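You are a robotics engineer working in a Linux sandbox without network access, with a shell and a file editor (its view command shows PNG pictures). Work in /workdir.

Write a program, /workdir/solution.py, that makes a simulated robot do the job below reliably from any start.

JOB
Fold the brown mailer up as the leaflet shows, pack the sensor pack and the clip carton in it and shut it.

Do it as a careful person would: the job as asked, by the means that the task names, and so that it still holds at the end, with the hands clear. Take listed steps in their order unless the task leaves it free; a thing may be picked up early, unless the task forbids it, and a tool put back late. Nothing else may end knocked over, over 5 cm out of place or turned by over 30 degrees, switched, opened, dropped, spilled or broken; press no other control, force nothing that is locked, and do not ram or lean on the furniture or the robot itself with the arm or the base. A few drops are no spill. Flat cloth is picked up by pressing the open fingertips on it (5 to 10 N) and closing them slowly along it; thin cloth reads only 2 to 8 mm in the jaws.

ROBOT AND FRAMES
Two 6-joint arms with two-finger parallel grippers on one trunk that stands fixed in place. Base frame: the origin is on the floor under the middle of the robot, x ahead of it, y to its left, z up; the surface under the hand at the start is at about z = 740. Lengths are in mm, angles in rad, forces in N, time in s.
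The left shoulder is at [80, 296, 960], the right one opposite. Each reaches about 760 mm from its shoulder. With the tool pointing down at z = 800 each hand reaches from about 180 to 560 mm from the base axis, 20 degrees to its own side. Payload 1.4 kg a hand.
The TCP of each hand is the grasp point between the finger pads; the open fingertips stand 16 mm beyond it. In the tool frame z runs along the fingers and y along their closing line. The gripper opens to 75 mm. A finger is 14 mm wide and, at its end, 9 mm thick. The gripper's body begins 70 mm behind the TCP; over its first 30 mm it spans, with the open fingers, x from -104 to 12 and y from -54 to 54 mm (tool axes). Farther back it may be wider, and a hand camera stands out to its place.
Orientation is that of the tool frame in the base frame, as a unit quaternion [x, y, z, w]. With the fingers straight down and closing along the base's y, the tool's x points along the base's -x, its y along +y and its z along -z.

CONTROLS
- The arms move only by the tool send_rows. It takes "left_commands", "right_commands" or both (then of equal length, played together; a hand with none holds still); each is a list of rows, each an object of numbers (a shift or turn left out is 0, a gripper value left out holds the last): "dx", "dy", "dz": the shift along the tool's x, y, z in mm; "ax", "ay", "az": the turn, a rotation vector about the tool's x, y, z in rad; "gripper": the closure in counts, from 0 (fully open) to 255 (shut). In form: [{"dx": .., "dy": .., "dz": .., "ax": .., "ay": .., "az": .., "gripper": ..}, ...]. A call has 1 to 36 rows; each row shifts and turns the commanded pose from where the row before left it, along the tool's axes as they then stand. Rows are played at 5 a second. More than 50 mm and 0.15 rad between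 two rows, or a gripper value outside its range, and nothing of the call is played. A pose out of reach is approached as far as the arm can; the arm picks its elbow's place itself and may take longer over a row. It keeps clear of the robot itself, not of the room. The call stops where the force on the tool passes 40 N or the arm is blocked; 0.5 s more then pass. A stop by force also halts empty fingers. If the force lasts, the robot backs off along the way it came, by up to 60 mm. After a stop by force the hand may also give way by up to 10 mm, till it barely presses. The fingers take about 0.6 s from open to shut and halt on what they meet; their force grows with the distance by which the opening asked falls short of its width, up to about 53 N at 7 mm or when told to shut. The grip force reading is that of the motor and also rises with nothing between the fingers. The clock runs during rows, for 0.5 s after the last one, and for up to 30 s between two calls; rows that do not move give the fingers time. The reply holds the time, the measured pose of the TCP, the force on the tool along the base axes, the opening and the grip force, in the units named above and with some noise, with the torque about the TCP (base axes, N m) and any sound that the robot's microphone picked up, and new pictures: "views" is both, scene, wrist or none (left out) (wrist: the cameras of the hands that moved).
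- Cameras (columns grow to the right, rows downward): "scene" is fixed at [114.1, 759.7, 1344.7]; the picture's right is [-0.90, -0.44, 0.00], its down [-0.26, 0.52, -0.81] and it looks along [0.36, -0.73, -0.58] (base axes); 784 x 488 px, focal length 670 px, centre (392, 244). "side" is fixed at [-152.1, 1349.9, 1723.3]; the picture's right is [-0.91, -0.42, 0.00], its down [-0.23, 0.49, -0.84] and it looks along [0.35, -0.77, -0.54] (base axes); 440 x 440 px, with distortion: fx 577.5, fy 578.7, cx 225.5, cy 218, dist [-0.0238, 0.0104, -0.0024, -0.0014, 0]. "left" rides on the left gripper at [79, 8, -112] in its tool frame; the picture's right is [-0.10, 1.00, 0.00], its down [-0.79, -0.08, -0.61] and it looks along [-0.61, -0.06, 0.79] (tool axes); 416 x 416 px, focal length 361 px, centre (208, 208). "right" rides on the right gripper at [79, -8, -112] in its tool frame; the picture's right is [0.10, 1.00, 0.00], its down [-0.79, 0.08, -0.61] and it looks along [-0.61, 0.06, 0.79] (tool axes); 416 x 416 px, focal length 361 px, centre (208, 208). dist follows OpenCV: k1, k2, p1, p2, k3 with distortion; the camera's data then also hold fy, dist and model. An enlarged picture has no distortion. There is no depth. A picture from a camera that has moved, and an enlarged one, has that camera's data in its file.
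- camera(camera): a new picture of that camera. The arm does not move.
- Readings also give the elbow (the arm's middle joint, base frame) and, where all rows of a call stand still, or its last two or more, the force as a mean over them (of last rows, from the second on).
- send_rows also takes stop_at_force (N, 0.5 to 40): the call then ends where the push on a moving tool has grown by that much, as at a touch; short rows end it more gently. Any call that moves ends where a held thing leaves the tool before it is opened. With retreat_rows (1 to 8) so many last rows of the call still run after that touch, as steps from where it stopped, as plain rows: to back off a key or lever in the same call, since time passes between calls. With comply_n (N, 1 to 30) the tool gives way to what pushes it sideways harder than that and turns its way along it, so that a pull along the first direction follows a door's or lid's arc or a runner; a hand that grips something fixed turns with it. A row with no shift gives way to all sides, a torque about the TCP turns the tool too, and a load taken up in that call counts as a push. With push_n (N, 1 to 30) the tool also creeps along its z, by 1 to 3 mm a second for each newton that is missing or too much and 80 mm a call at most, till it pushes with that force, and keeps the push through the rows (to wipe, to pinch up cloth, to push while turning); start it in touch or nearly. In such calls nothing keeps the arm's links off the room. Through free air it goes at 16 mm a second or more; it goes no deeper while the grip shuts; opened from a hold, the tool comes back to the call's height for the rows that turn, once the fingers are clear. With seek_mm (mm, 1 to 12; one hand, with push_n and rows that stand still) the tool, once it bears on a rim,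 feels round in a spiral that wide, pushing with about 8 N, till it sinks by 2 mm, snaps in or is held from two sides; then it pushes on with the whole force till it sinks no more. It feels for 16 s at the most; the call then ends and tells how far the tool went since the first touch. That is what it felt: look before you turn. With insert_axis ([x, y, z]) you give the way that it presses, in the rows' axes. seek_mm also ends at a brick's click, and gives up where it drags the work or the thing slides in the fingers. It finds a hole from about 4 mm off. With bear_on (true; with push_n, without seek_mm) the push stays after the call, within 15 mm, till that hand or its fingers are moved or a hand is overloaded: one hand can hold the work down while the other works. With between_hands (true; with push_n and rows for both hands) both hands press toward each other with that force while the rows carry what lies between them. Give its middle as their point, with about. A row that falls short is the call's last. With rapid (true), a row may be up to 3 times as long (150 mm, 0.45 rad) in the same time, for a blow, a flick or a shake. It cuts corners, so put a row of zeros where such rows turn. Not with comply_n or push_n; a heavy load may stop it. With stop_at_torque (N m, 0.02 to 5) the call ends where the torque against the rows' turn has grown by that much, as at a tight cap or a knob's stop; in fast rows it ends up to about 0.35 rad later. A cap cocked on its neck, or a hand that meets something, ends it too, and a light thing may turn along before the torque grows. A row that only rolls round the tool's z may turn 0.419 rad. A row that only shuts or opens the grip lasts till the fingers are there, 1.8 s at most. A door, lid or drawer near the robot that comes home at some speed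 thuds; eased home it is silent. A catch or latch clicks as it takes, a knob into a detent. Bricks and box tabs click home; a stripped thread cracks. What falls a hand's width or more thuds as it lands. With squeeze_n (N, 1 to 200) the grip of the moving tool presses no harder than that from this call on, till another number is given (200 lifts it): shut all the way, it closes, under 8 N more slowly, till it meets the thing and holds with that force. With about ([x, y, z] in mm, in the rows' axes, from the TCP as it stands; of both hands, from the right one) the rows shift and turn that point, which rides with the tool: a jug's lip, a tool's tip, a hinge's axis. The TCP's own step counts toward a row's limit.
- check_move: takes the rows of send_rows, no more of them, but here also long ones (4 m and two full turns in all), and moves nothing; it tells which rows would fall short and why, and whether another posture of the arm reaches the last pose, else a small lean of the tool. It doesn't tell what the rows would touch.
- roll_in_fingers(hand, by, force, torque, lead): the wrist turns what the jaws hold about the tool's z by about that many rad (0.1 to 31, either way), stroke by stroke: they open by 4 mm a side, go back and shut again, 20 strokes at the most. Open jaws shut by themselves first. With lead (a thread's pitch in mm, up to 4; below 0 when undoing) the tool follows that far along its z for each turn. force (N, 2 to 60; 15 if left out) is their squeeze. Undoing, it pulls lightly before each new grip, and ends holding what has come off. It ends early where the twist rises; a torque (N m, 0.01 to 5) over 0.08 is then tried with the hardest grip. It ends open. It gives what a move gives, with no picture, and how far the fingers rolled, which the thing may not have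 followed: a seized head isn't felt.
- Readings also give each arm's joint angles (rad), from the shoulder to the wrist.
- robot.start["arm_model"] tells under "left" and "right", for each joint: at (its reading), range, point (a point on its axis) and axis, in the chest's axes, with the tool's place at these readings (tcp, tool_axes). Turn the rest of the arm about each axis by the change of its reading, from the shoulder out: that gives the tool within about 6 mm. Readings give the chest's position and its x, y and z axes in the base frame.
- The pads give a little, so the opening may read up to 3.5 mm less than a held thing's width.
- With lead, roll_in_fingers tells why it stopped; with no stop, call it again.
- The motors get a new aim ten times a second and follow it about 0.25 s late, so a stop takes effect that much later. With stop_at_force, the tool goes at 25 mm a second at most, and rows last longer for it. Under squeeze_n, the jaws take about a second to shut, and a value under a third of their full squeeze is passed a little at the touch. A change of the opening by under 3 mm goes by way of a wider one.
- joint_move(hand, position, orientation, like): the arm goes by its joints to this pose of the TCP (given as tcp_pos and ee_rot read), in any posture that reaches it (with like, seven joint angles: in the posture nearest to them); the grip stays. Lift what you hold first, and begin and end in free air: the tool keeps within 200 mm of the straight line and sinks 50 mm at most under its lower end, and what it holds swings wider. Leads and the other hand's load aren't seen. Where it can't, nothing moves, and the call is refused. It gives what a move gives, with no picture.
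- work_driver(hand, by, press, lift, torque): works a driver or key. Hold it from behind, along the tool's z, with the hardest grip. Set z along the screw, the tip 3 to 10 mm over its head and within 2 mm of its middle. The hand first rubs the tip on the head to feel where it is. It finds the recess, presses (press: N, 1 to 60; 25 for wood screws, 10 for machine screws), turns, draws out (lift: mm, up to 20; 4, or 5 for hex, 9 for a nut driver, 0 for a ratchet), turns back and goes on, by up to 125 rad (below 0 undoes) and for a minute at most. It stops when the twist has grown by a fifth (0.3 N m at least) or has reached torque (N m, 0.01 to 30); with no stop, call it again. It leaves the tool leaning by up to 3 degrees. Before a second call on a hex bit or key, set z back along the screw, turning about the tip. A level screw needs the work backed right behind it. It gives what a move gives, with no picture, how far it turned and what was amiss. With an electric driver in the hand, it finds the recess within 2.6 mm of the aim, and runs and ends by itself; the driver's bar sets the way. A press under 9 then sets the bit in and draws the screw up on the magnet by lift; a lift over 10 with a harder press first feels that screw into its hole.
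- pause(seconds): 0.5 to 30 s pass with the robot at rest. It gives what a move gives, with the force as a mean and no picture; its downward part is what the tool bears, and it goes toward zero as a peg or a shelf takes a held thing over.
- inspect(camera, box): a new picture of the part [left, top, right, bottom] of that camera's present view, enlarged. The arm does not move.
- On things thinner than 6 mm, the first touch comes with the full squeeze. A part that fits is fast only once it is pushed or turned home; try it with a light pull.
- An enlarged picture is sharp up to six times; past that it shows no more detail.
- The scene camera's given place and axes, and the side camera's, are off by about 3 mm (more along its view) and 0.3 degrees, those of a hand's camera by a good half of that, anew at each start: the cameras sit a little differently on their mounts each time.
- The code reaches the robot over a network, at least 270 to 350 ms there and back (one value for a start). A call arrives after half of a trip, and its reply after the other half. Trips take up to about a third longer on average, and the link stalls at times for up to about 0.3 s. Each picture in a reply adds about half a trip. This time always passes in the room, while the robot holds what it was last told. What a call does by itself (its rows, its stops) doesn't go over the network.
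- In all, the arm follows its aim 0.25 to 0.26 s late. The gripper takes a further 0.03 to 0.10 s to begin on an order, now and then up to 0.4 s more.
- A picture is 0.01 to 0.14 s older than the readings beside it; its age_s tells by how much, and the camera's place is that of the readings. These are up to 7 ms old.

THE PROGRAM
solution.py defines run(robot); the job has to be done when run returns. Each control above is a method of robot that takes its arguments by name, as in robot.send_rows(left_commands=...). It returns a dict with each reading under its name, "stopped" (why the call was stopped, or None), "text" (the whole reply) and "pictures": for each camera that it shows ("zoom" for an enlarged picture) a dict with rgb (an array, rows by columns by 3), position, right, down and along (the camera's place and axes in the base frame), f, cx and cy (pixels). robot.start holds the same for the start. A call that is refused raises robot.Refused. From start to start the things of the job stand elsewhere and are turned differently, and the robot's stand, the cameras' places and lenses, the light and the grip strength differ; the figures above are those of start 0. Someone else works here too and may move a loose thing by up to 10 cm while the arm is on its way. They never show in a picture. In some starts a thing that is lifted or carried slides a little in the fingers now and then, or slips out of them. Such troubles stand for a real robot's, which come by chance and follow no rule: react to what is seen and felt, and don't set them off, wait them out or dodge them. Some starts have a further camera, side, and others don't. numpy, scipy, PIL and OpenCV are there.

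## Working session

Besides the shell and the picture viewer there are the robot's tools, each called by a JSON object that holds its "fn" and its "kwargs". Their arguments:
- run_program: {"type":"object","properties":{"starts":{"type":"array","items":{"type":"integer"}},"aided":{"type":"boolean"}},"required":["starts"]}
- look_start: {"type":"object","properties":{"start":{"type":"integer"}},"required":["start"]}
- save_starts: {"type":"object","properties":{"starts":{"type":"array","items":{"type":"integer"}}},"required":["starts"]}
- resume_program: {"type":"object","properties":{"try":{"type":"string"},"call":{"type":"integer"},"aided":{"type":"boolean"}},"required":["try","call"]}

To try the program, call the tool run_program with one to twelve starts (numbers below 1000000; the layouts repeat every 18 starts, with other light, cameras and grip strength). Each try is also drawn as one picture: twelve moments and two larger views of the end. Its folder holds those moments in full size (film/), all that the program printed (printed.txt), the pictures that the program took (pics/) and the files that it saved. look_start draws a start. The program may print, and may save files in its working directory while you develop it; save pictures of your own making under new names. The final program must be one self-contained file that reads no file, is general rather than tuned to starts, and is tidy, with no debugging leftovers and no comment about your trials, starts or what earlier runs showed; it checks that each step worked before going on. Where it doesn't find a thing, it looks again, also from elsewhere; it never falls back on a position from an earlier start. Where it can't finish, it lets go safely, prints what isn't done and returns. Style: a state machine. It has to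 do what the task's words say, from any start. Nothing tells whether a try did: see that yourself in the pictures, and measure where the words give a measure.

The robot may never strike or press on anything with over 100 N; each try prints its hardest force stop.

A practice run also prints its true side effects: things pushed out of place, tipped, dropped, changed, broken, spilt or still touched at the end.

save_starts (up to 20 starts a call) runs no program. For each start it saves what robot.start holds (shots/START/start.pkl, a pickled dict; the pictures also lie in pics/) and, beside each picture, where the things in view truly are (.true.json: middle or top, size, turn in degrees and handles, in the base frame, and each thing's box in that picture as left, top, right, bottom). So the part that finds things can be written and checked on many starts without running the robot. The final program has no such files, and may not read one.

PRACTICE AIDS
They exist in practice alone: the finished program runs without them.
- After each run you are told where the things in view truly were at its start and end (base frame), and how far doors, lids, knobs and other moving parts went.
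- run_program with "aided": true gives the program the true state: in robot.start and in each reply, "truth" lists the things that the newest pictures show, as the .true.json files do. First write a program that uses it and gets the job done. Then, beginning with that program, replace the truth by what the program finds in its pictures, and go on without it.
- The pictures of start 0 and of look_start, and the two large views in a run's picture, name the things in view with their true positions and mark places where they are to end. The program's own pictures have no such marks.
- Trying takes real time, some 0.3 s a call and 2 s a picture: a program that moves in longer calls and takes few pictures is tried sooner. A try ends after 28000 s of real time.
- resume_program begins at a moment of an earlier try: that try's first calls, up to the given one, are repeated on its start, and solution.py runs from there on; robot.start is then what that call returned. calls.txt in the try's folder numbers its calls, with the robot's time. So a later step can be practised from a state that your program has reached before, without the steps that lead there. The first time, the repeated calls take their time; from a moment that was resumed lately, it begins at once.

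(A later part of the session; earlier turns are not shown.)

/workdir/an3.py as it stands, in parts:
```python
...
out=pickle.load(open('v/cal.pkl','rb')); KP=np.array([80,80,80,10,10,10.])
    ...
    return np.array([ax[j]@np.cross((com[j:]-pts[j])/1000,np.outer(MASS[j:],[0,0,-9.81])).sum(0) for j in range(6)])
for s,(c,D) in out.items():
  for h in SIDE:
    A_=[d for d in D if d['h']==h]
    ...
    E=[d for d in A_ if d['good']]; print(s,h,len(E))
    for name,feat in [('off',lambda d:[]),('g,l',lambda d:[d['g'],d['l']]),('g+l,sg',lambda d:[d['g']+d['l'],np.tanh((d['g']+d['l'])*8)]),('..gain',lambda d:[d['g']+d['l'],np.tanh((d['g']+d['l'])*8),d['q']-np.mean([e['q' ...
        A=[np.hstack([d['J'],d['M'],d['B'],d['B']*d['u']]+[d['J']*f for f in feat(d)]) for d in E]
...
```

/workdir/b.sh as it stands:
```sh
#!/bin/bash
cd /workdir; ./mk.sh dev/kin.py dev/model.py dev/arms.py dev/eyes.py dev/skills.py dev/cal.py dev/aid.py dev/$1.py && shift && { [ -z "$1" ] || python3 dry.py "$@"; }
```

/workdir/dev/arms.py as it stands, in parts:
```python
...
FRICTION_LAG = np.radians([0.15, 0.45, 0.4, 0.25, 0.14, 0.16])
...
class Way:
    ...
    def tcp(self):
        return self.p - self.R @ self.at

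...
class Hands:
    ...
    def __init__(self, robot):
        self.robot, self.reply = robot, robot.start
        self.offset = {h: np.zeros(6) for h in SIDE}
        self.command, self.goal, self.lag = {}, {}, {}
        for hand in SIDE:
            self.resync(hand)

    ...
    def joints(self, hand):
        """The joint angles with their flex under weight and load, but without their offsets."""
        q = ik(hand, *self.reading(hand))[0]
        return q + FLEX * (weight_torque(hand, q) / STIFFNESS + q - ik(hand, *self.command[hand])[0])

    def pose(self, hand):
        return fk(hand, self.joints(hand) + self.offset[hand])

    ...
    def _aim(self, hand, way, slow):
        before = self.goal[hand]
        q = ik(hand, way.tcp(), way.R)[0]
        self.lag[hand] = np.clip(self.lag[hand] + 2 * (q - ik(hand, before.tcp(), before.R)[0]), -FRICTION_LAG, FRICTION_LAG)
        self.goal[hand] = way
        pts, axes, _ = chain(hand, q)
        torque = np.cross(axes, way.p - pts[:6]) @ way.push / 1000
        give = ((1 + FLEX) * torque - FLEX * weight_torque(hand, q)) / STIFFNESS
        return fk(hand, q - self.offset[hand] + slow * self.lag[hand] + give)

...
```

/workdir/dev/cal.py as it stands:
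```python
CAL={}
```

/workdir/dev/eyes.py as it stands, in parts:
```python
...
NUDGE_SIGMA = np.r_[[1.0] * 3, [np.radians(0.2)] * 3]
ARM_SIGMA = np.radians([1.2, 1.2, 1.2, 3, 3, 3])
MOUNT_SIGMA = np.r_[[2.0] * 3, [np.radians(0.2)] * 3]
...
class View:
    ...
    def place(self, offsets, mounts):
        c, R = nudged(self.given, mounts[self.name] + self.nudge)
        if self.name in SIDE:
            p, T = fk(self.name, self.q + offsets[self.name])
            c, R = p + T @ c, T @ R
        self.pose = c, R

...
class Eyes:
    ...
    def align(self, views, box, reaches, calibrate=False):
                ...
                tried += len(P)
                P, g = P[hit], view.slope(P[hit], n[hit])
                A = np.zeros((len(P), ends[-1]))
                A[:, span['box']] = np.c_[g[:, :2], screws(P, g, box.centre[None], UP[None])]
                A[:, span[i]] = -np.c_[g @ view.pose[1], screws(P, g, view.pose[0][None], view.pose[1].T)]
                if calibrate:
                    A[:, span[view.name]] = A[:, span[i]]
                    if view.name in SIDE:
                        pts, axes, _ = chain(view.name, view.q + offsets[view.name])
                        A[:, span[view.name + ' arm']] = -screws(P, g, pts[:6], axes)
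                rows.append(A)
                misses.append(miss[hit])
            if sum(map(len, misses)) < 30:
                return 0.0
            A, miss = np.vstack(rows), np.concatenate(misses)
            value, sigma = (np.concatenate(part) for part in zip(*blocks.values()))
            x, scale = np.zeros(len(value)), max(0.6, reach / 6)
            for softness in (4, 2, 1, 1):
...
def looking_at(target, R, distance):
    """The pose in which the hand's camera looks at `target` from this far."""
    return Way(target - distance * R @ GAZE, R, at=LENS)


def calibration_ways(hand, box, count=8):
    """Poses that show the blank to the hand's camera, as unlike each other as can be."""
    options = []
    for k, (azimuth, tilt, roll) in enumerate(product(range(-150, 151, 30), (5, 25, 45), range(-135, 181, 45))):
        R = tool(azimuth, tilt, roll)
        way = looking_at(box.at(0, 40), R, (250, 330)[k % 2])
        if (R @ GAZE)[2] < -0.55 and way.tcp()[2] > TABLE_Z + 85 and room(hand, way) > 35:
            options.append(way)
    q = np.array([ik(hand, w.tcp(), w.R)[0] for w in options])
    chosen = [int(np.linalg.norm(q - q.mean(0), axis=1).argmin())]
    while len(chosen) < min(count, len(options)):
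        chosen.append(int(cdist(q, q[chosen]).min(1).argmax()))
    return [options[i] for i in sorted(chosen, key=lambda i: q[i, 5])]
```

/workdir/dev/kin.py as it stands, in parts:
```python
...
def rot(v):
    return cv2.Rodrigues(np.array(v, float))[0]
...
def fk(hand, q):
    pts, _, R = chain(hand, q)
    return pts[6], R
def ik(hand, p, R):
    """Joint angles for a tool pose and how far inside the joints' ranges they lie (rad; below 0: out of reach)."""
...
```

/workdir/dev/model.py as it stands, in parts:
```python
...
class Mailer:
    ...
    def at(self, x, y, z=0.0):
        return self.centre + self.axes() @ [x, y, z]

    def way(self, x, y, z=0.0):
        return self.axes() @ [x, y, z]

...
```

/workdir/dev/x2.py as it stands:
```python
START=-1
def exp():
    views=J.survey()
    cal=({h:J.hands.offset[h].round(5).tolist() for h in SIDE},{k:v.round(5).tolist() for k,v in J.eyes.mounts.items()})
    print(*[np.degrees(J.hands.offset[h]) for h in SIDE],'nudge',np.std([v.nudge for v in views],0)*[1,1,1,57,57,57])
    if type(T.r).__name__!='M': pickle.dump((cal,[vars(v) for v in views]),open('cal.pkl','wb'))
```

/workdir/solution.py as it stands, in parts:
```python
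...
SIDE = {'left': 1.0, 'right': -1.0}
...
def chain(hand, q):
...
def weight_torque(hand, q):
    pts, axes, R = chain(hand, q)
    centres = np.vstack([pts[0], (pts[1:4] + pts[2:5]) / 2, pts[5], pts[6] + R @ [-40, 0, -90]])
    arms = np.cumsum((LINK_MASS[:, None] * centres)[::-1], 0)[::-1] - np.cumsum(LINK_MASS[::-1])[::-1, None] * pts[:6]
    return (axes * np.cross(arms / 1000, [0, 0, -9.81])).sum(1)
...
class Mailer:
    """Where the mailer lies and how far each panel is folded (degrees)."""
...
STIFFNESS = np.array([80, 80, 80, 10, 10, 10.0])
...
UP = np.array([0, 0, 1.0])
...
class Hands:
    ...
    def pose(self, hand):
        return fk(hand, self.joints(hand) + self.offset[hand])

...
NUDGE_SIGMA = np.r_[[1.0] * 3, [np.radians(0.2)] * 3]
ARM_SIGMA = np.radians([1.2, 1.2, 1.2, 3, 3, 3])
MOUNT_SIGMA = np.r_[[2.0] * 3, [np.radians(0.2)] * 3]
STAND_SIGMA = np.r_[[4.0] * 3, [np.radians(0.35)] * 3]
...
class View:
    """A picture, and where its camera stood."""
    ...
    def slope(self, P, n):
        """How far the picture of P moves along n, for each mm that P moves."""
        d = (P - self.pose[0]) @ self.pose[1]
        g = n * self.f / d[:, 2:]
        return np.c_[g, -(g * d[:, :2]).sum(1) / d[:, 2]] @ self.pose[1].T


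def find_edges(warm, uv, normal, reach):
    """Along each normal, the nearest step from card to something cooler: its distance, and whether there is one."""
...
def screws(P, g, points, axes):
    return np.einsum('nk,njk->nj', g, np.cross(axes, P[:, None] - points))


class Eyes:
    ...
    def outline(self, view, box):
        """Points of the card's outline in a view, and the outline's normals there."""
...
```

```bash
cd /workdir && cat > an6.py <<'E'
import pickle,sys,types
G={'__name__':'dataclasses'}; exec(open('solution.py').read(),G); globals().update({k:v for k,v in G.items() if k!='__name__'})
np.set_printoptions(precision=2,suppress=True,linewidth=200)
for s,tr in [(17,(387,68,-149)),(5,(372,-50,-70))]:
    cal,vs=pickle.load(open(f'runs/023_start{s}/cal.pkl','rb')); views=[]
    for d in vs: v=View.__new__(View); v.__dict__.update(d); views.append(v)
    off={h:np.array(o) for h,o in cal[0].items()}; mounts={k:np.array(m) for k,m in cal[1].items()}; print({k:m[:3] for k,m in mounts.items()})
    box=Mailer(*{17:((376.1,72.3),-147.876),5:((359.6,-52.5),-70.084)}[s]); E=Eyes.__new__(Eyes)
    names=['box','z','scale','bias','left arm','right arm','left','right','scene','side','flexl','flexr','foc']+list(range(len(views)))
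    sz=dict(box=3,z=1,scale=1,bias=1,foc=2); ends=np.cumsum([sz.get(n,6) for n in names]); sp={n:slice(e-sz.get(n,6),e) for n,e in zip(names,ends)}
    rows=[];ms=[]
    for i,v in enumerate(views):
        P,uv,n,_=E.outline(v,box); m,hit=find_edges(v.warmth,uv,n,3); P=P[hit]; g=v.slope(P,n[hit]); A=np.zeros((len(P),ends[-1]))
        A[:,sp['box']]=np.c_[g[:,:2],screws(P,g,box.centre[None],UP[None])]; A[:,sp['z']]=g[:,2:]; A[:,sp['scale']]=(g*(P-box.centre)).sum(1)[:,None]; A[:,sp['bias']]=1
        A[:,sp[i]]=A[:,sp[v.name]]=-np.c_[g@v.pose[1],screws(P,g,v.pose[0][None],v.pose[1].T)]
        if v.name in SIDE:
            pts,ax,_=chain(v.name,v.q+off[v.name]); S=-screws(P,g,pts[:6],ax); A[:,sp[v.name+' arm']]=S; A[:,sp['flex'+v.name[0]]]=S*weight_torque(v.name,v.q)/STIFFNESS
            A[:,sp['foc'].start+(v.name=='right')]=((uv[hit]-v.centre)*n[hit]).sum(1)
        rows.append(A); ms.append(m[hit])
    A=np.vstack(rows); m=np.concatenate(ms)
    for free in [(),('bias',),('scale',),('z',),('foc',),('flexl','flexr'),('bias','scale'),('bias','flexl','flexr'),('bias','scale','z','flexl','flexr','foc')]:
        val=np.zeros(ends[-1]); sg=np.full(ends[-1],1e-7); sg[sp['box']]=100
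        for h in SIDE: val[sp[h+' arm']]=off[h]; sg[sp[h+' arm']]=ARM_SIGMA
        for k,mm in mounts.items(): val[sp[k]]=mm; sg[sp[k]]=MOUNT_SIGMA if k in SIDE else STAND_SIGMA
        for i,v in enumerate(views): val[sp[i]]=v.nudge; sg[sp[i]]=NUDGE_SIGMA*(1 if v.name in SIDE else .2)
        for k in free: sg[sp[k]]={'z':10,'foc':.02,'scale':.02,'bias':1}.get(k,.2)
        x=np.zeros(len(val))
        for _ in range(4):
            w=1/(1+((A@x-m)/.6)**2)/.81; x=np.linalg.solve((A.T*w)@A+np.diag(sg**-2),(A.T*w)@m-val/sg**2)
        print(free,'cost %.0f + %.0f'%((w*(A@x-m)**2).sum(),(((val+x)/sg)**2).sum()),'err',box.centre[:2]+x[:2]-tr[:2],*[x[sp[k]]*(100 if k in('scale','foc') else 1) for k in free])
E
python3 an6.py
```

```text
{'left': array([ 1.51, -2.24,  2.25]), 'right': array([ 0.13, -0.74,  1.46]), 'scene': array([-2.23,  1.77,  0.75]), 'side': array([ 4.21,  3.57, -3.42])}
() cost 282 + 81 err [-10.89   4.33]
('bias',) cost 276 + 83 err [-10.85   4.3 ] [0.09]
('scale',) cost 282 + 80 err [-10.89   4.34] [0.04]
('z',) cost 282 + 78 err [-11.07   4.47] [1.87]
('foc',) cost 282 + 80 err [-10.82   4.32] [0.25 0.05]
('flexl', 'flexr') cost 280 + 71 err [-10.56   3.73] [ 0.   -0.1   0.04 -0.07 -0.12 -0.  ] [ 0.   -0.05 -0.01 -0.04  0.06  0.01]
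('bias', 'scale') cost 276 + 83 err [-10.86   4.26] [0.1] [-0.09]
('bias', 'flexl', 'flexr') cost 274 + 72 err [-10.51   3.67] [0.1] [ 0.   -0.1   0.03 -0.07 -0.12 -0.  ] [ 0.   -0.05 -0.01 -0.05  0.06  0.01]
('bias', 'scale', 'z', 'flexl', 'flexr', 'foc') cost 273 + 71 err [-10.7   3.7] [0.11] [-0.21] [1.52] [ 0.   -0.09  0.03 -0.06 -0.13 -0.01] [ 0.   -0.03 -0.   -0.03  0.05  0.01] [0.21 0.  ]
{'left': array([ 0.42, -1.19,  3.08]), 'right': array([ 0.73, -0.77,  3.09]), 'scene': array([-11.25,   3.18,   2.67]), 'side': array([ 3.58, -5.17,  9.73])}
() cost 248 + 102 err [-12.37  -2.46]
('bias',) cost 242 + 97 err [-12.41  -2.66] [0.16]
('scale',) cost 247 + 90 err [-12.48  -2.76] [0.77]
('z',) cost 247 + 99 err [-12.51  -2.63] [2.18]
('foc',) cost 247 + 102 err [-12.4   -2.41] [-0.09 -0.05]
('flexl', 'flexr') cost 246 + 89 err [-11.66  -2.13] [ 0.   -0.05 -0.08 -0.04 -0.02  0.02] [ 0.   -0.15 -0.03 -0.08 -0.13 -0.01]
('bias', 'scale') cost 241 + 90 err [-12.49  -2.87] [0.14] [0.62]
('bias', 'flexl', 'flexr') cost 239 + 84 err [-11.69  -2.35] [0.17] [ 0.   -0.05 -0.09 -0.05 -0.02  0.02] [ 0.   -0.15 -0.03 -0.08 -0.14 -0.01]
('bias', 'scale', 'z', 'flexl', 'flexr', 'foc') cost 237 + 78 err [-11.95  -2.48] [0.15] [0.62] [0.68] [ 0.   -0.03 -0.1  -0.03 -0.02  0.02] [ 0.   -0.13 -0.04 -0.07 -0.13 -0.01] [-0.2  -0.15]
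```

```bash
cd /workdir && cat > an3b.py <<'E'
exec(open('an3.py').read().split("    for name,feat in")[0].replace("for s,(c,D) in out.items():","R_=[]\nfor s,(c,D) in out.items():")+"    R_.append((s,h,c,E,A_))\n")
for s,h,c,E,A_ in R_:
    print(s,h)
    for name,sg in [('off',{}),('xy',dict(t=[20,20,1e-3])),('xyz',dict(t=[20]*3)),('xyz,tilt',dict(t=[20]*3,r=[1,1,1e-3])),('xyz,tool',dict(t=[20]*3,mr=3,mt=10)),('tool',dict(mr=3,mt=10)),('xyz,flex',dict(t=[20]*3,f=.2,b=.3))]:
        A=[];Y=[]
        for d in E:
            cp=d['pose'][0]; Bt=np.vstack([np.eye(3),np.zeros((3,3))]); Br=np.vstack([np.cross(np.eye(3),cp-[60,300*SIDE[h],919]).T/57.3,np.eye(3)])
            tq=(d['g']+d['l'])/KP*57.3
            A.append(np.hstack([d['J'],d['M'],Bt,Br,d['B']*d['u'],d['J']*tq,d['J']*np.tanh((d['g']+d['l'])*8)])); Y.append(d['x']-d['J']@(.1*(tq-d['l']/KP*57.3)))
        sig=np.r_[[3]*6,[sg.get('mt',2)]*3,[sg.get('mr',.2)]*3,sg.get('t',[.5,.5,1e-3]),sg.get('r',[1e-3]*3),1,1,.3,[sg.get('f',1e-4)]*6,[sg.get('b',1e-4)]*6]
        Ws=[np.linalg.cholesky(np.linalg.inv(np.linalg.inv(d['H'])*.5+np.diag([1,1,1,.04,.04,.04]))).T for d in E]
        w=np.ones(len(E))
        for it in range(4):
            x=np.linalg.lstsq(np.vstack([k*W@a for a,W,k in zip(A,Ws,w)]+[np.diag(1/sig)]),np.concatenate([k*W@y for W,y,k in zip(Ws,Y,w)]+[0*sig]),rcond=None)[0]
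            ch=np.array([np.sum((W@(a@x-y))**2) for a,W,y in zip(A,Ws,Y)]); w=1/np.sqrt(1+ch/20)
        print('  %-9s chi %.1f'%(name,np.mean(np.minimum(ch,30))),'q',x[:6]+np.degrees(E[0]['off']),'base',x[12:15],*([x[15:17]] if 'r' in sg else []),*([x[6:12]] if 'mr' in sg else []),*([x[21:27],x[27:]] if 'f' in sg else []))
E
python3 an3b.py | tail -32
```

```text
4 left
  off       chi 10.4 q [-0.26 -1.    0.22  0.49 -0.24 -3.6 ] base [2.54 0.19 0.  ]
  xy        chi 8.8 q [ 0.04 -1.42  1.1   0.11 -0.19 -3.33] base [ 6.53  0.45 -0.  ]
  xyz       chi 8.8 q [ 0.04 -1.44  1.09  0.13 -0.19 -3.33] base [ 6.53  0.46 -0.15]
  xyz,tilt  chi 6.5 q [ 0.11 -0.39  0.91  0.22 -0.8  -3.14] base [ 7.3   0.95 -1.08] [ 0.   -1.21]
  xyz,tool  chi 8.7 q [ 0.04 -1.44  1.09  0.12 -0.18 -2.75] base [6.45 0.46 0.07] [-0.62  0.84  3.48  0.27  0.37  0.6 ]
  tool      chi 10.4 q [-0.26 -1.03  0.22  0.5  -0.23 -2.47] base [2.5  0.19 0.  ] [-1.06  2.18  3.91  0.25  0.42  1.15]
  xyz,flex  chi 5.5 q [ 0.02 -1.82  0.76  0.45 -0.16 -3.31] base [ 5.98  0.68 -1.78] [-0.12  0.06 -0.01  0.11  0.08  0.09] [ 0.09 -0.02  0.06 -0.11  0.04 -0.2 ]
4 right
  off       chi 12.1 q [ 0.57 -1.76  1.85 -3.86  0.66 -1.39] base [-5.08  0.49 -0.  ]
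  xy        chi 6.3 q [-0.4  -0.91 -0.08 -2.87  0.36 -2.21] base [-14.78   2.5    0.  ]
  xyz       chi 6.3 q [-0.41 -0.84 -0.02 -2.99  0.36 -2.22] base [-14.82   2.49   0.89]
  xyz,tilt  chi 4.7 q [-0.36 -0.72  0.02 -2.9  -0.19 -1.93] base [-13.96   2.37  -0.21] [-0.34 -0.62]
  xyz,tool  chi 6.3 q [-0.41 -0.84 -0.01 -2.99  0.35 -2.67] base [-14.86   2.47   0.98] [-0.43  1.9   1.67  0.11  0.09  0.44]
  tool      chi 12.1 q [ 0.57 -1.76  1.85 -3.87  0.65 -2.17] base [-5.07  0.49 -0.  ] [-0.6   2.15 -0.3   0.18  0.01  0.79]
  xyz,flex  chi 5.8 q [-0.38 -0.79 -0.05 -3.02  0.39 -2.18] base [-14.69   2.14   0.59] [-0.13 -0.01 -0.01 -0.02  0.02 -0.02] [ 0.05 -0.02 -0.04  0.08 -0.03  0.02]
17 left
  off       chi 17.7 q [-1.02  0.49 -2.4   4.85  0.02 -2.34] base [ 4.1   0.25 -0.  ]
  xy        chi 9.7 q [ 0.05 -0.86  0.61  3.36  0.02 -1.32] base [16.66  1.85 -0.  ]
  xyz       chi 9.6 q [ 0.05 -1.14  0.52  3.73  0.02 -1.32] base [16.77  1.76 -2.93]
  xyz,tilt  chi 5.8 q [ 0.22 -0.75  0.58  3.93 -0.86 -1.01] base [18.31  2.54 -5.63] [ 0.41 -1.12]
  xyz,tool  chi 9.5 q [ 0.05 -1.13  0.49  3.74  0.02 -1.51] base [16.69  1.81 -2.74] [ 1.14  1.33  2.95 -0.07  0.09 -0.23]
  tool      chi 17.8 q [-1.01  0.43 -2.42  4.94  0.03 -1.75] base [ 4.05  0.27 -0.  ] [1.21 3.61 5.74 0.05 0.14 0.55]
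  xyz,flex  chi 7.1 q [ 0.11 -1.45  0.06  3.98  0.02 -1.32] base [16.24  2.15 -4.32] [-0.12  0.05  0.04 -0.03  0.06  0.05] [ 0.15 -0.02  0.1   0.11  0.13  0.17]
17 right
  off       chi 9.2 q [-0.59 -0.67 -0.51  1.66  0.51  2.45] base [ 0.96  1.24 -0.  ]
  xy        chi 8.7 q [-0.6  -1.06  0.31  1.27  0.51  2.44] base [ 2.69  3.23 -0.  ]
  xyz       chi 8.6 q [-0.59 -1.18  0.26  1.43  0.51  2.44] base [ 2.78  3.27 -1.31]
  xyz,tilt  chi 7.6 q [-0.54 -0.65  0.21  1.51  0.14  2.59] base [ 3.4   3.12 -2.6 ] [ 0.13 -0.72]
  xyz,tool  chi 8.6 q [-0.59 -1.18  0.26  1.43  0.51  2.43] base [ 2.76  3.22 -1.22] [-0.91 -0.11  1.67  0.22  0.25  0.02]
  tool      chi 9.2 q [-0.59 -0.68 -0.51  1.67  0.51  2.35] base [ 0.95  1.22 -0.  ] [-0.99  0.31  2.44  0.23  0.26  0.1 ]
  xyz,flex  chi 6.2 q [-0.64 -1.2  -0.19  1.33  0.48  2.37] base [ 2.03  3.21 -0.77] [0.08 0.04 0.05 0.07 0.11 0.06] [ 0.06 -0.02  0.15 -0.08  0.02  0.04]
```

```bash
cd /workdir
python3 - <<'E'
s=open('/workdir/dev/kin.py').read()
s+='''def base_pose(hand, error):
    """The turn and shift by which an arm's foot stands off its nominal place."""
    foot, turn = np.array([60, 300 * SIDE[hand], 919.0]), rot(error[9:])
    return turn, foot + error[6:9] - turn @ foot
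def true_fk(hand, q, error):
    (p, R), (turn, shift) = fk(hand, q + error[:6]), base_pose(hand, error)
    return shift + turn @ p, turn @ R
def true_ik(hand, p, R, error):
    turn, shift = base_pose(hand, error)
    return ik(hand, turn.T @ (p - shift), turn.T @ R)[0] - error[:6]
'''
open('/workdir/dev/kin.py','w').write(s)
s=open('/workdir/dev/arms.py').read()
s=s.replace("self.offset = {h: np.zeros(6) for h in SIDE}","self.offset = {h: np.zeros(12) for h in SIDE}")
s=s.replace("fk(hand, self.joints(hand) + self.offset[hand])","true_fk(hand, self.joints(hand), self.offset[hand])")
s=s.replace("""        before = self.goal[hand]
        q = ik(hand, way.tcp(), way.R)[0]
        self.lag[hand] = np.clip(self.lag[hand] + 2 * (q - ik(hand, before.tcp(), before.R)[0]), -FRICTION_LAG, FRICTION_LAG)
""","""        before, q = (true_ik(hand, w.tcp(), w.R, self.offset[hand]) for w in (self.goal[hand], way))
        self.lag[hand] = np.clip(self.lag[hand] + 2 * (q - before), -FRICTION_LAG, FRICTION_LAG)
""").replace("np.cross(axes, way.p - pts[:6])","np.cross(axes, pts[6] + way.R @ way.at - pts[:6])").replace("q - self.offset[hand] + slow","q + slow")
open('/workdir/dev/arms.py','w').write(s)
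s=open('/workdir/dev/eyes.py').read()
s=s.replace("ARM_SIGMA = np.radians([1.2, 1.2, 1.2, 3, 3, 3])","ARM_SIGMA = np.r_[np.radians([0.6, 1.2, 0.8, 3, 2, 3]), 15, 6, 4, np.radians([0.5, 1.0, 0.01])]")
s=s.replace("fk(self.name, self.q + offsets[self.name])","true_fk(self.name, self.q, offsets[self.name])")
s=s.replace("""view.q + offsets[view.name])
                        A[:, span[view.name + ' arm']] = -screws(P, g, pts[:6], axes)""","""view.q + offsets[view.name][:6])
                        pts += offsets[view.name][6:9]
                        A[:, span[view.name + ' arm']] = -np.c_[screws(P, g, pts[:6], axes), g, screws(P, g, pts[:1], np.eye(3))]""")
s=s.replace("count=8","count=10").replace("way = looking_at(box.at(0, 40), R, (250, 330)[k % 2])","way = looking_at(box.at(0, 40), R, (230, 330)[k % 2])")
open('/workdir/dev/eyes.py','w').write(s)
s=open('/workdir/dev/x2.py').read()
s=s.replace("np.degrees(J.hands.offset[h])","J.hands.offset[h]*np.r_[[57.3]*6,1,1,1,[57.3]*3]")
open('/workdir/dev/x2.py','w').write(s)
E
cat > setcal.py <<'E'
import pickle,sys
G={}; exec(open('dev/cal.py').read(),G); CAL=G['CAL']
for d in sys.argv[1:]: CAL[int(d.split('start')[-1].strip('/'))]=pickle.load(open(d+'/cal.pkl','rb'))[0]
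open('dev/cal.py','w').write('CAL=%r\n'%CAL)
E
./b.sh x2 17
```

```text
dry ok
```

{"fn": "run_program", "kwargs": {"starts": [17,5], "aided": true}}

```text
start 17: the program ran to its end; ended at 140 s after 50 calls; force stops 0; side effects: none; picture: runs/024_start17/film.png
truly, at the start (base frame, mm): brown mailer middle [387.0, 68.0, 741.0], turned -149.0 degrees; sensor pack middle [382.0, 270.0, 748.0], turned -12.0 degrees; brown mailer inside top [389.0, 65.0, 742.0], turned -149.0 degrees; clip carton middle [284.0, -147.0, 748.0], turned -23.0 degrees; brown mailer front wall middle [344.0, 138.0, 741.0], turned to 0.0 degrees (shut 90.0, open 0.0); brown mailer right inner wall middle [236.0, -24.0, 741.0], turned to 0.0 degrees (shut 90.0, open 0.0); brown mailer right wall top middle [262.0, -8.0, 741.0], turned to 0.0 degrees (shut 90.0, open 0.0); brown mailer right front ear middle [254.0, 82.0, 741.0], turned to -0.0 degrees (shut 90.0, open 0.0); brown mailer right back ear middle [338.0, -56.0, 741.0], turned to 0.0 degrees (shut 90.0, open 0.0); brown mailer right outer wall middle [289.0, 8.0, 741.0], turned to -0.0 degrees (shut 90.0, open 0.0); brown mailer left front ear middle [436.0, 193.0, 741.0], turned to -0.0 degrees (shut 90.0, open 0.0); brown mailer right lid wing middle [389.0, -125.0, 741.0], turned to 0.0 degrees (shut 90.0, open 0.0); brown mailer back wall middle [430.0, -2.0, 741.0], turned to -0.0 degrees (shut 90.0, open 0.0); brown mailer left outer wall middle [485.0, 128.0, 741.0], turned to -0.0 degrees (shut 90.0, open 0.0); brown mailer lid middle [472.0, -72.0, 741.0], turned to -0.0 degrees (shut 90.0, open 0.0); brown mailer left wall top middle [512.0, 144.0, 741.0], turned to 0.0 degrees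 (shut 90.0, open 0.0)
truly, at the end (base frame, mm): brown mailer middle [387.0, 68.0, 741.0], turned -149.0 degrees; sensor pack middle [382.0, 270.0, 748.0], turned -12.0 degrees; brown mailer inside top [389.0, 65.0, 742.0], turned -149.0 degrees; clip carton middle [284.0, -147.0, 748.0], turned -23.0 degrees; brown mailer left front ear middle [436.0, 193.0, 741.0], turned to -0.0 degrees (shut 90.0, open 0.0); brown mailer front wall middle [344.0, 138.0, 741.0], turned to 0.0 degrees (shut 90.0, open 0.0); brown mailer right lid wing middle [389.0, -125.0, 741.0], turned to 0.0 degrees (shut 90.0, open 0.0); brown mailer right front ear middle [254.0, 82.0, 741.0], turned to -0.0 degrees (shut 90.0, open 0.0); brown mailer left outer wall middle [485.0, 128.0, 741.0], turned to -0.0 degrees (shut 90.0, open 0.0); brown mailer right back ear middle [338.0, -56.0, 741.0], turned to 0.0 degrees (shut 90.0, open 0.0); brown mailer left wall top middle [512.0, 144.0, 741.0], turned to 0.0 degrees (shut 90.0, open 0.0); brown mailer tuck flap middle [513.0, -138.0, 741.0], turned to -0.0 degrees (shut 90.0, open 0.0); brown mailer left inner wall middle [538.0, 160.0, 741.0], turned to 0.0 degrees (shut 90.0, open 0.0); brown mailer lid middle [472.0, -72.0, 741.0], turned to -0.0 degrees (shut 90.0, open 0.0); brown mailer right inner wall middle [236.0, -24.0, 741.0], turned to 0.0 degrees (shut 90.0, open 0.0); brown mailer right outer wall middle [289.0, 8.0, 741.0], turned to -0.0 degrees (shut 90.0, open 0.0)
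truly, parts that move: brown mailer front wall turns from 90 (shut) to 0 (open) degrees: 0 at the start, 0 to 0 on the way, 0 at the end; brown mailer right inner wall turns from 90 (shut) to 0 (open) degrees: 0 at the start, 0 to 0 on the way, 0 at the end; brown mailer right wall top turns from 90 (shut) to 0 (open) degrees: 0 at the start, 0 to 0 on the way, 0 at the end; brown mailer right front ear turns from 90 (shut) to 0 (open) degrees: -0 at the start, -0 to -0 on the way, -0 at the end; brown mailer right back ear turns from 90 (shut) to 0 (open) degrees: 0 at the start, 0 to 0 on the way, 0 at the end; brown mailer right outer wall turns from 90 (shut) to 0 (open) degrees: -0 at the start, -0 to -0 on the way, -0 at the end; brown mailer left front ear turns from 90 (shut) to 0 (open) degrees: -0 at the start, -0 to -0 on the way, -0 at the end; brown mailer right lid wing turns from 90 (shut) to 0 (open) degrees: 0 at the start, 0 to 0 on the way, 0 at the end
first [385.8  67.4 740. ] -148.5654899450859 0.8600199401794616 0.7105263157894737
then [385.4  67.8 740. ] -148.56402727107405 0.7004743303571429
[-0.1 -0.1  0.3  3.6 -0.8 -0.8 15.5  0.5 -4.2  0.3 -1.1  0. ] [-0.1 -0.8 -0.4  1.8  0.   2.6  4.4 -1.2 -3.5 -0.3 -0.3 -0. ] nudge [0.4 0.4 0.4 0.1 0.1 0.1]

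start 5: the program ran to its end; ended at 130 s after 50 calls; force stops 0; side effects: none; picture: runs/024_start5/film.png
truly, at the start (base frame, mm): brown mailer middle [372.0, -50.0, 741.0], turned -70.0 degrees; sensor pack middle [329.0, 347.0, 748.0], turned -22.0 degrees; brown mailer inside top [375.0, -49.0, 742.0], turned -70.0 degrees; clip carton middle [328.0, -361.0, 748.0], turned -117.0 degrees; brown mailer left inner wall middle [310.0, 116.0, 741.0], turned to 0.0 degrees (shut 90.0, open 0.0); brown mailer left wall top middle [321.0, 87.0, 741.0], turned to 0.0 degrees (shut 90.0, open 0.0); brown mailer right front ear middle [333.0, -178.0, 741.0], turned to -0.0 degrees (shut 90.0, open 0.0); brown mailer left outer wall middle [332.0, 58.0, 741.0], turned to -0.0 degrees (shut 90.0, open 0.0); brown mailer right outer wall middle [411.0, -158.0, 741.0], turned to -0.0 degrees (shut 90.0, open 0.0); brown mailer right wall top middle [422.0, -187.0, 741.0], turned to 0.0 degrees (shut 90.0, open 0.0); brown mailer right inner wall middle [433.0, -216.0, 741.0], turned to 0.0 degrees (shut 90.0, open 0.0); brown mailer left back ear middle [410.0, 78.0, 741.0], turned to 0.0 degrees (shut 90.0, open 0.0); brown mailer left front ear middle [259.0, 22.0, 741.0], turned to -0.0 degrees (shut 90.0, open 0.0); brown mailer front wall middle [294.0, -79.0, 741.0], turned to 0.0 degrees (shut 90.0, open 0.0); brown mailer right back ear middle [484.0, -122.0, 741.0], turned to 0.0 degrees (shut 90.0, open 0.0); brown mailer left lid wing middle [492.0, 100.0, 741.0], turned to 0.0 degrees (shut 90.0, open 0.0)
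truly, at the end (base frame, mm): brown mailer middle [372.0, -50.0, 741.0], turned -70.0 degrees; sensor pack middle [329.0, 347.0, 748.0], turned -22.0 degrees; brown mailer inside top [375.0, -49.0, 742.0], turned -70.0 degrees; clip carton middle [328.0, -361.0, 748.0], turned -117.0 degrees; brown mailer right front ear middle [333.0, -178.0, 741.0], turned to -0.0 degrees (shut 90.0, open 0.0); brown mailer right inner wall middle [433.0, -216.0, 741.0], turned to 0.0 degrees (shut 90.0, open 0.0); brown mailer right wall top middle [422.0, -187.0, 741.0], turned to 0.0 degrees (shut 90.0, open 0.0); brown mailer right outer wall middle [411.0, -158.0, 741.0], turned to -0.0 degrees (shut 90.0, open 0.0); brown mailer left inner wall middle [310.0, 116.0, 741.0], turned to 0.0 degrees (shut 90.0, open 0.0); brown mailer left wall top middle [321.0, 87.0, 741.0], turned to 0.0 degrees (shut 90.0, open 0.0); brown mailer front wall middle [294.0, -79.0, 741.0], turned to 0.0 degrees (shut 90.0, open 0.0); brown mailer right back ear middle [484.0, -122.0, 741.0], turned to 0.0 degrees (shut 90.0, open 0.0); brown mailer left outer wall middle [332.0, 58.0, 741.0], turned to -0.0 degrees (shut 90.0, open 0.0); brown mailer left back ear middle [410.0, 78.0, 741.0], turned to 0.0 degrees (shut 90.0, open 0.0); brown mailer left lid wing middle [492.0, 100.0, 741.0], turned to 0.0 degrees (shut 90.0, open 0.0); brown mailer left front ear middle [259.0, 22.0, 741.0], turned to -0.0 degrees (shut 90.0, open 0.0)
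truly, parts that move: brown mailer left inner wall turns from 90 (shut) to 0 (open) degrees: 0 at the start, 0 to 0 on the way, 0 at the end; brown mailer left wall top turns from 90 (shut) to 0 (open) degrees: 0 at the start, 0 to 0 on the way, 0 at the end; brown mailer right front ear turns from 90 (shut) to 0 (open) degrees: -0 at the start, -0 to -0 on the way, -0 at the end; brown mailer left outer wall turns from 90 (shut) to 0 (open) degrees: -0 at the start, -0 to -0 on the way, -0 at the end; brown mailer right outer wall turns from 90 (shut) to 0 (open) degrees: -0 at the start, -0 to -0 on the way, -0 at the end; brown mailer right wall top turns from 90 (shut) to 0 (open) degrees: 0 at the start, 0 to 0 on the way, 0 at the end; brown mailer right inner wall turns from 90 (shut) to 0 (open) degrees: 0 at the start, 0 to 0 on the way, 0 at the end; brown mailer left back ear turns from 90 (shut) to 0 (open) degrees: 0 at the start, 0 to 0 on the way, 0 at the end
first [370.4 -51.  740. ] -69.71375053372603 0.8999600638977636 0.7574414186193793
then [370.1 -50.7 740. ] -69.76326851891287 0.7134265734265735
[-0.2 -0.6  0.1  2.  -0.7  0.9 10.  -1.3 -4.4  0.3 -0.8  0. ] [ 0.3 -0.3 -0.1  3.9  1.9  0.8 16.1  1.9 -3.5 -0.  -0.8  0. ] nudge [0.4 0.4 0.5 0.1 0.1 0.1]
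```

```bash
cd /workdir && ls . dev runs | head -120 && wc -l dev/*.py && cat b.sh setcal.py
```

```text
.:
__pycache__
an1.py
an2.py
an3.py
an3b.py
an4.py
an5.py
an6.py
b.sh
dev
dry.py
fing.py
geo.py
lg.py
mk.sh
mont.py
ortho.py
pics
rect.py
runs
setcal.py
shots
solution.py
start0
summ.py
txt.py
v

dev:
aid.py
arms.py
cal.py
e1.py
e2.py
e3.py
e4.py
e5.py
e6.py
e7.py
eyes.py
fit0.py
kin.py
lab.py
model.py
skills.py
x1.py
x2.py

runs:
002_start17
003_start5
004_start17
004_start4
004_start5
005_start5
006_start7
007_start5
008_start5
009_start5
010_start5
011_start5
012_start5
013_start5
014_start5
015_start5
016_start5
017_start5
018_start5
019_start5
020_start5
021_start17
022_start17
022_start4
022_start5
023_start17
023_start5
024_start17
024_start5
   50 dev/aid.py
  133 dev/arms.py
    1 dev/cal.py
   16 dev/e1.py
   18 dev/e2.py
   13 dev/e3.py
   18 dev/e4.py
   18 dev/e5.py
   31 dev/e6.py
   28 dev/e7.py
  187 dev/eyes.py
   29 dev/fit0.py
   94 dev/kin.py
   93 dev/lab.py
  126 dev/model.py
  107 dev/skills.py
   18 dev/x1.py
    6 dev/x2.py
  986 total
#!/bin/bash
cd /workdir; ./mk.sh dev/kin.py dev/model.py dev/arms.py dev/eyes.py dev/skills.py dev/cal.py dev/aid.py dev/$1.py && shift && { [ -z "$1" ] || python3 dry.py "$@"; }
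import pickle,sys
G={}; exec(open('dev/cal.py').read(),G); CAL=G['CAL']
for d in sys.argv[1:]: CAL[int(d.split('start')[-1].strip('/'))]=pickle.load(open(d+'/cal.pkl','rb'))[0]
open('dev/cal.py','w').write('CAL=%r\n'%CAL)
```

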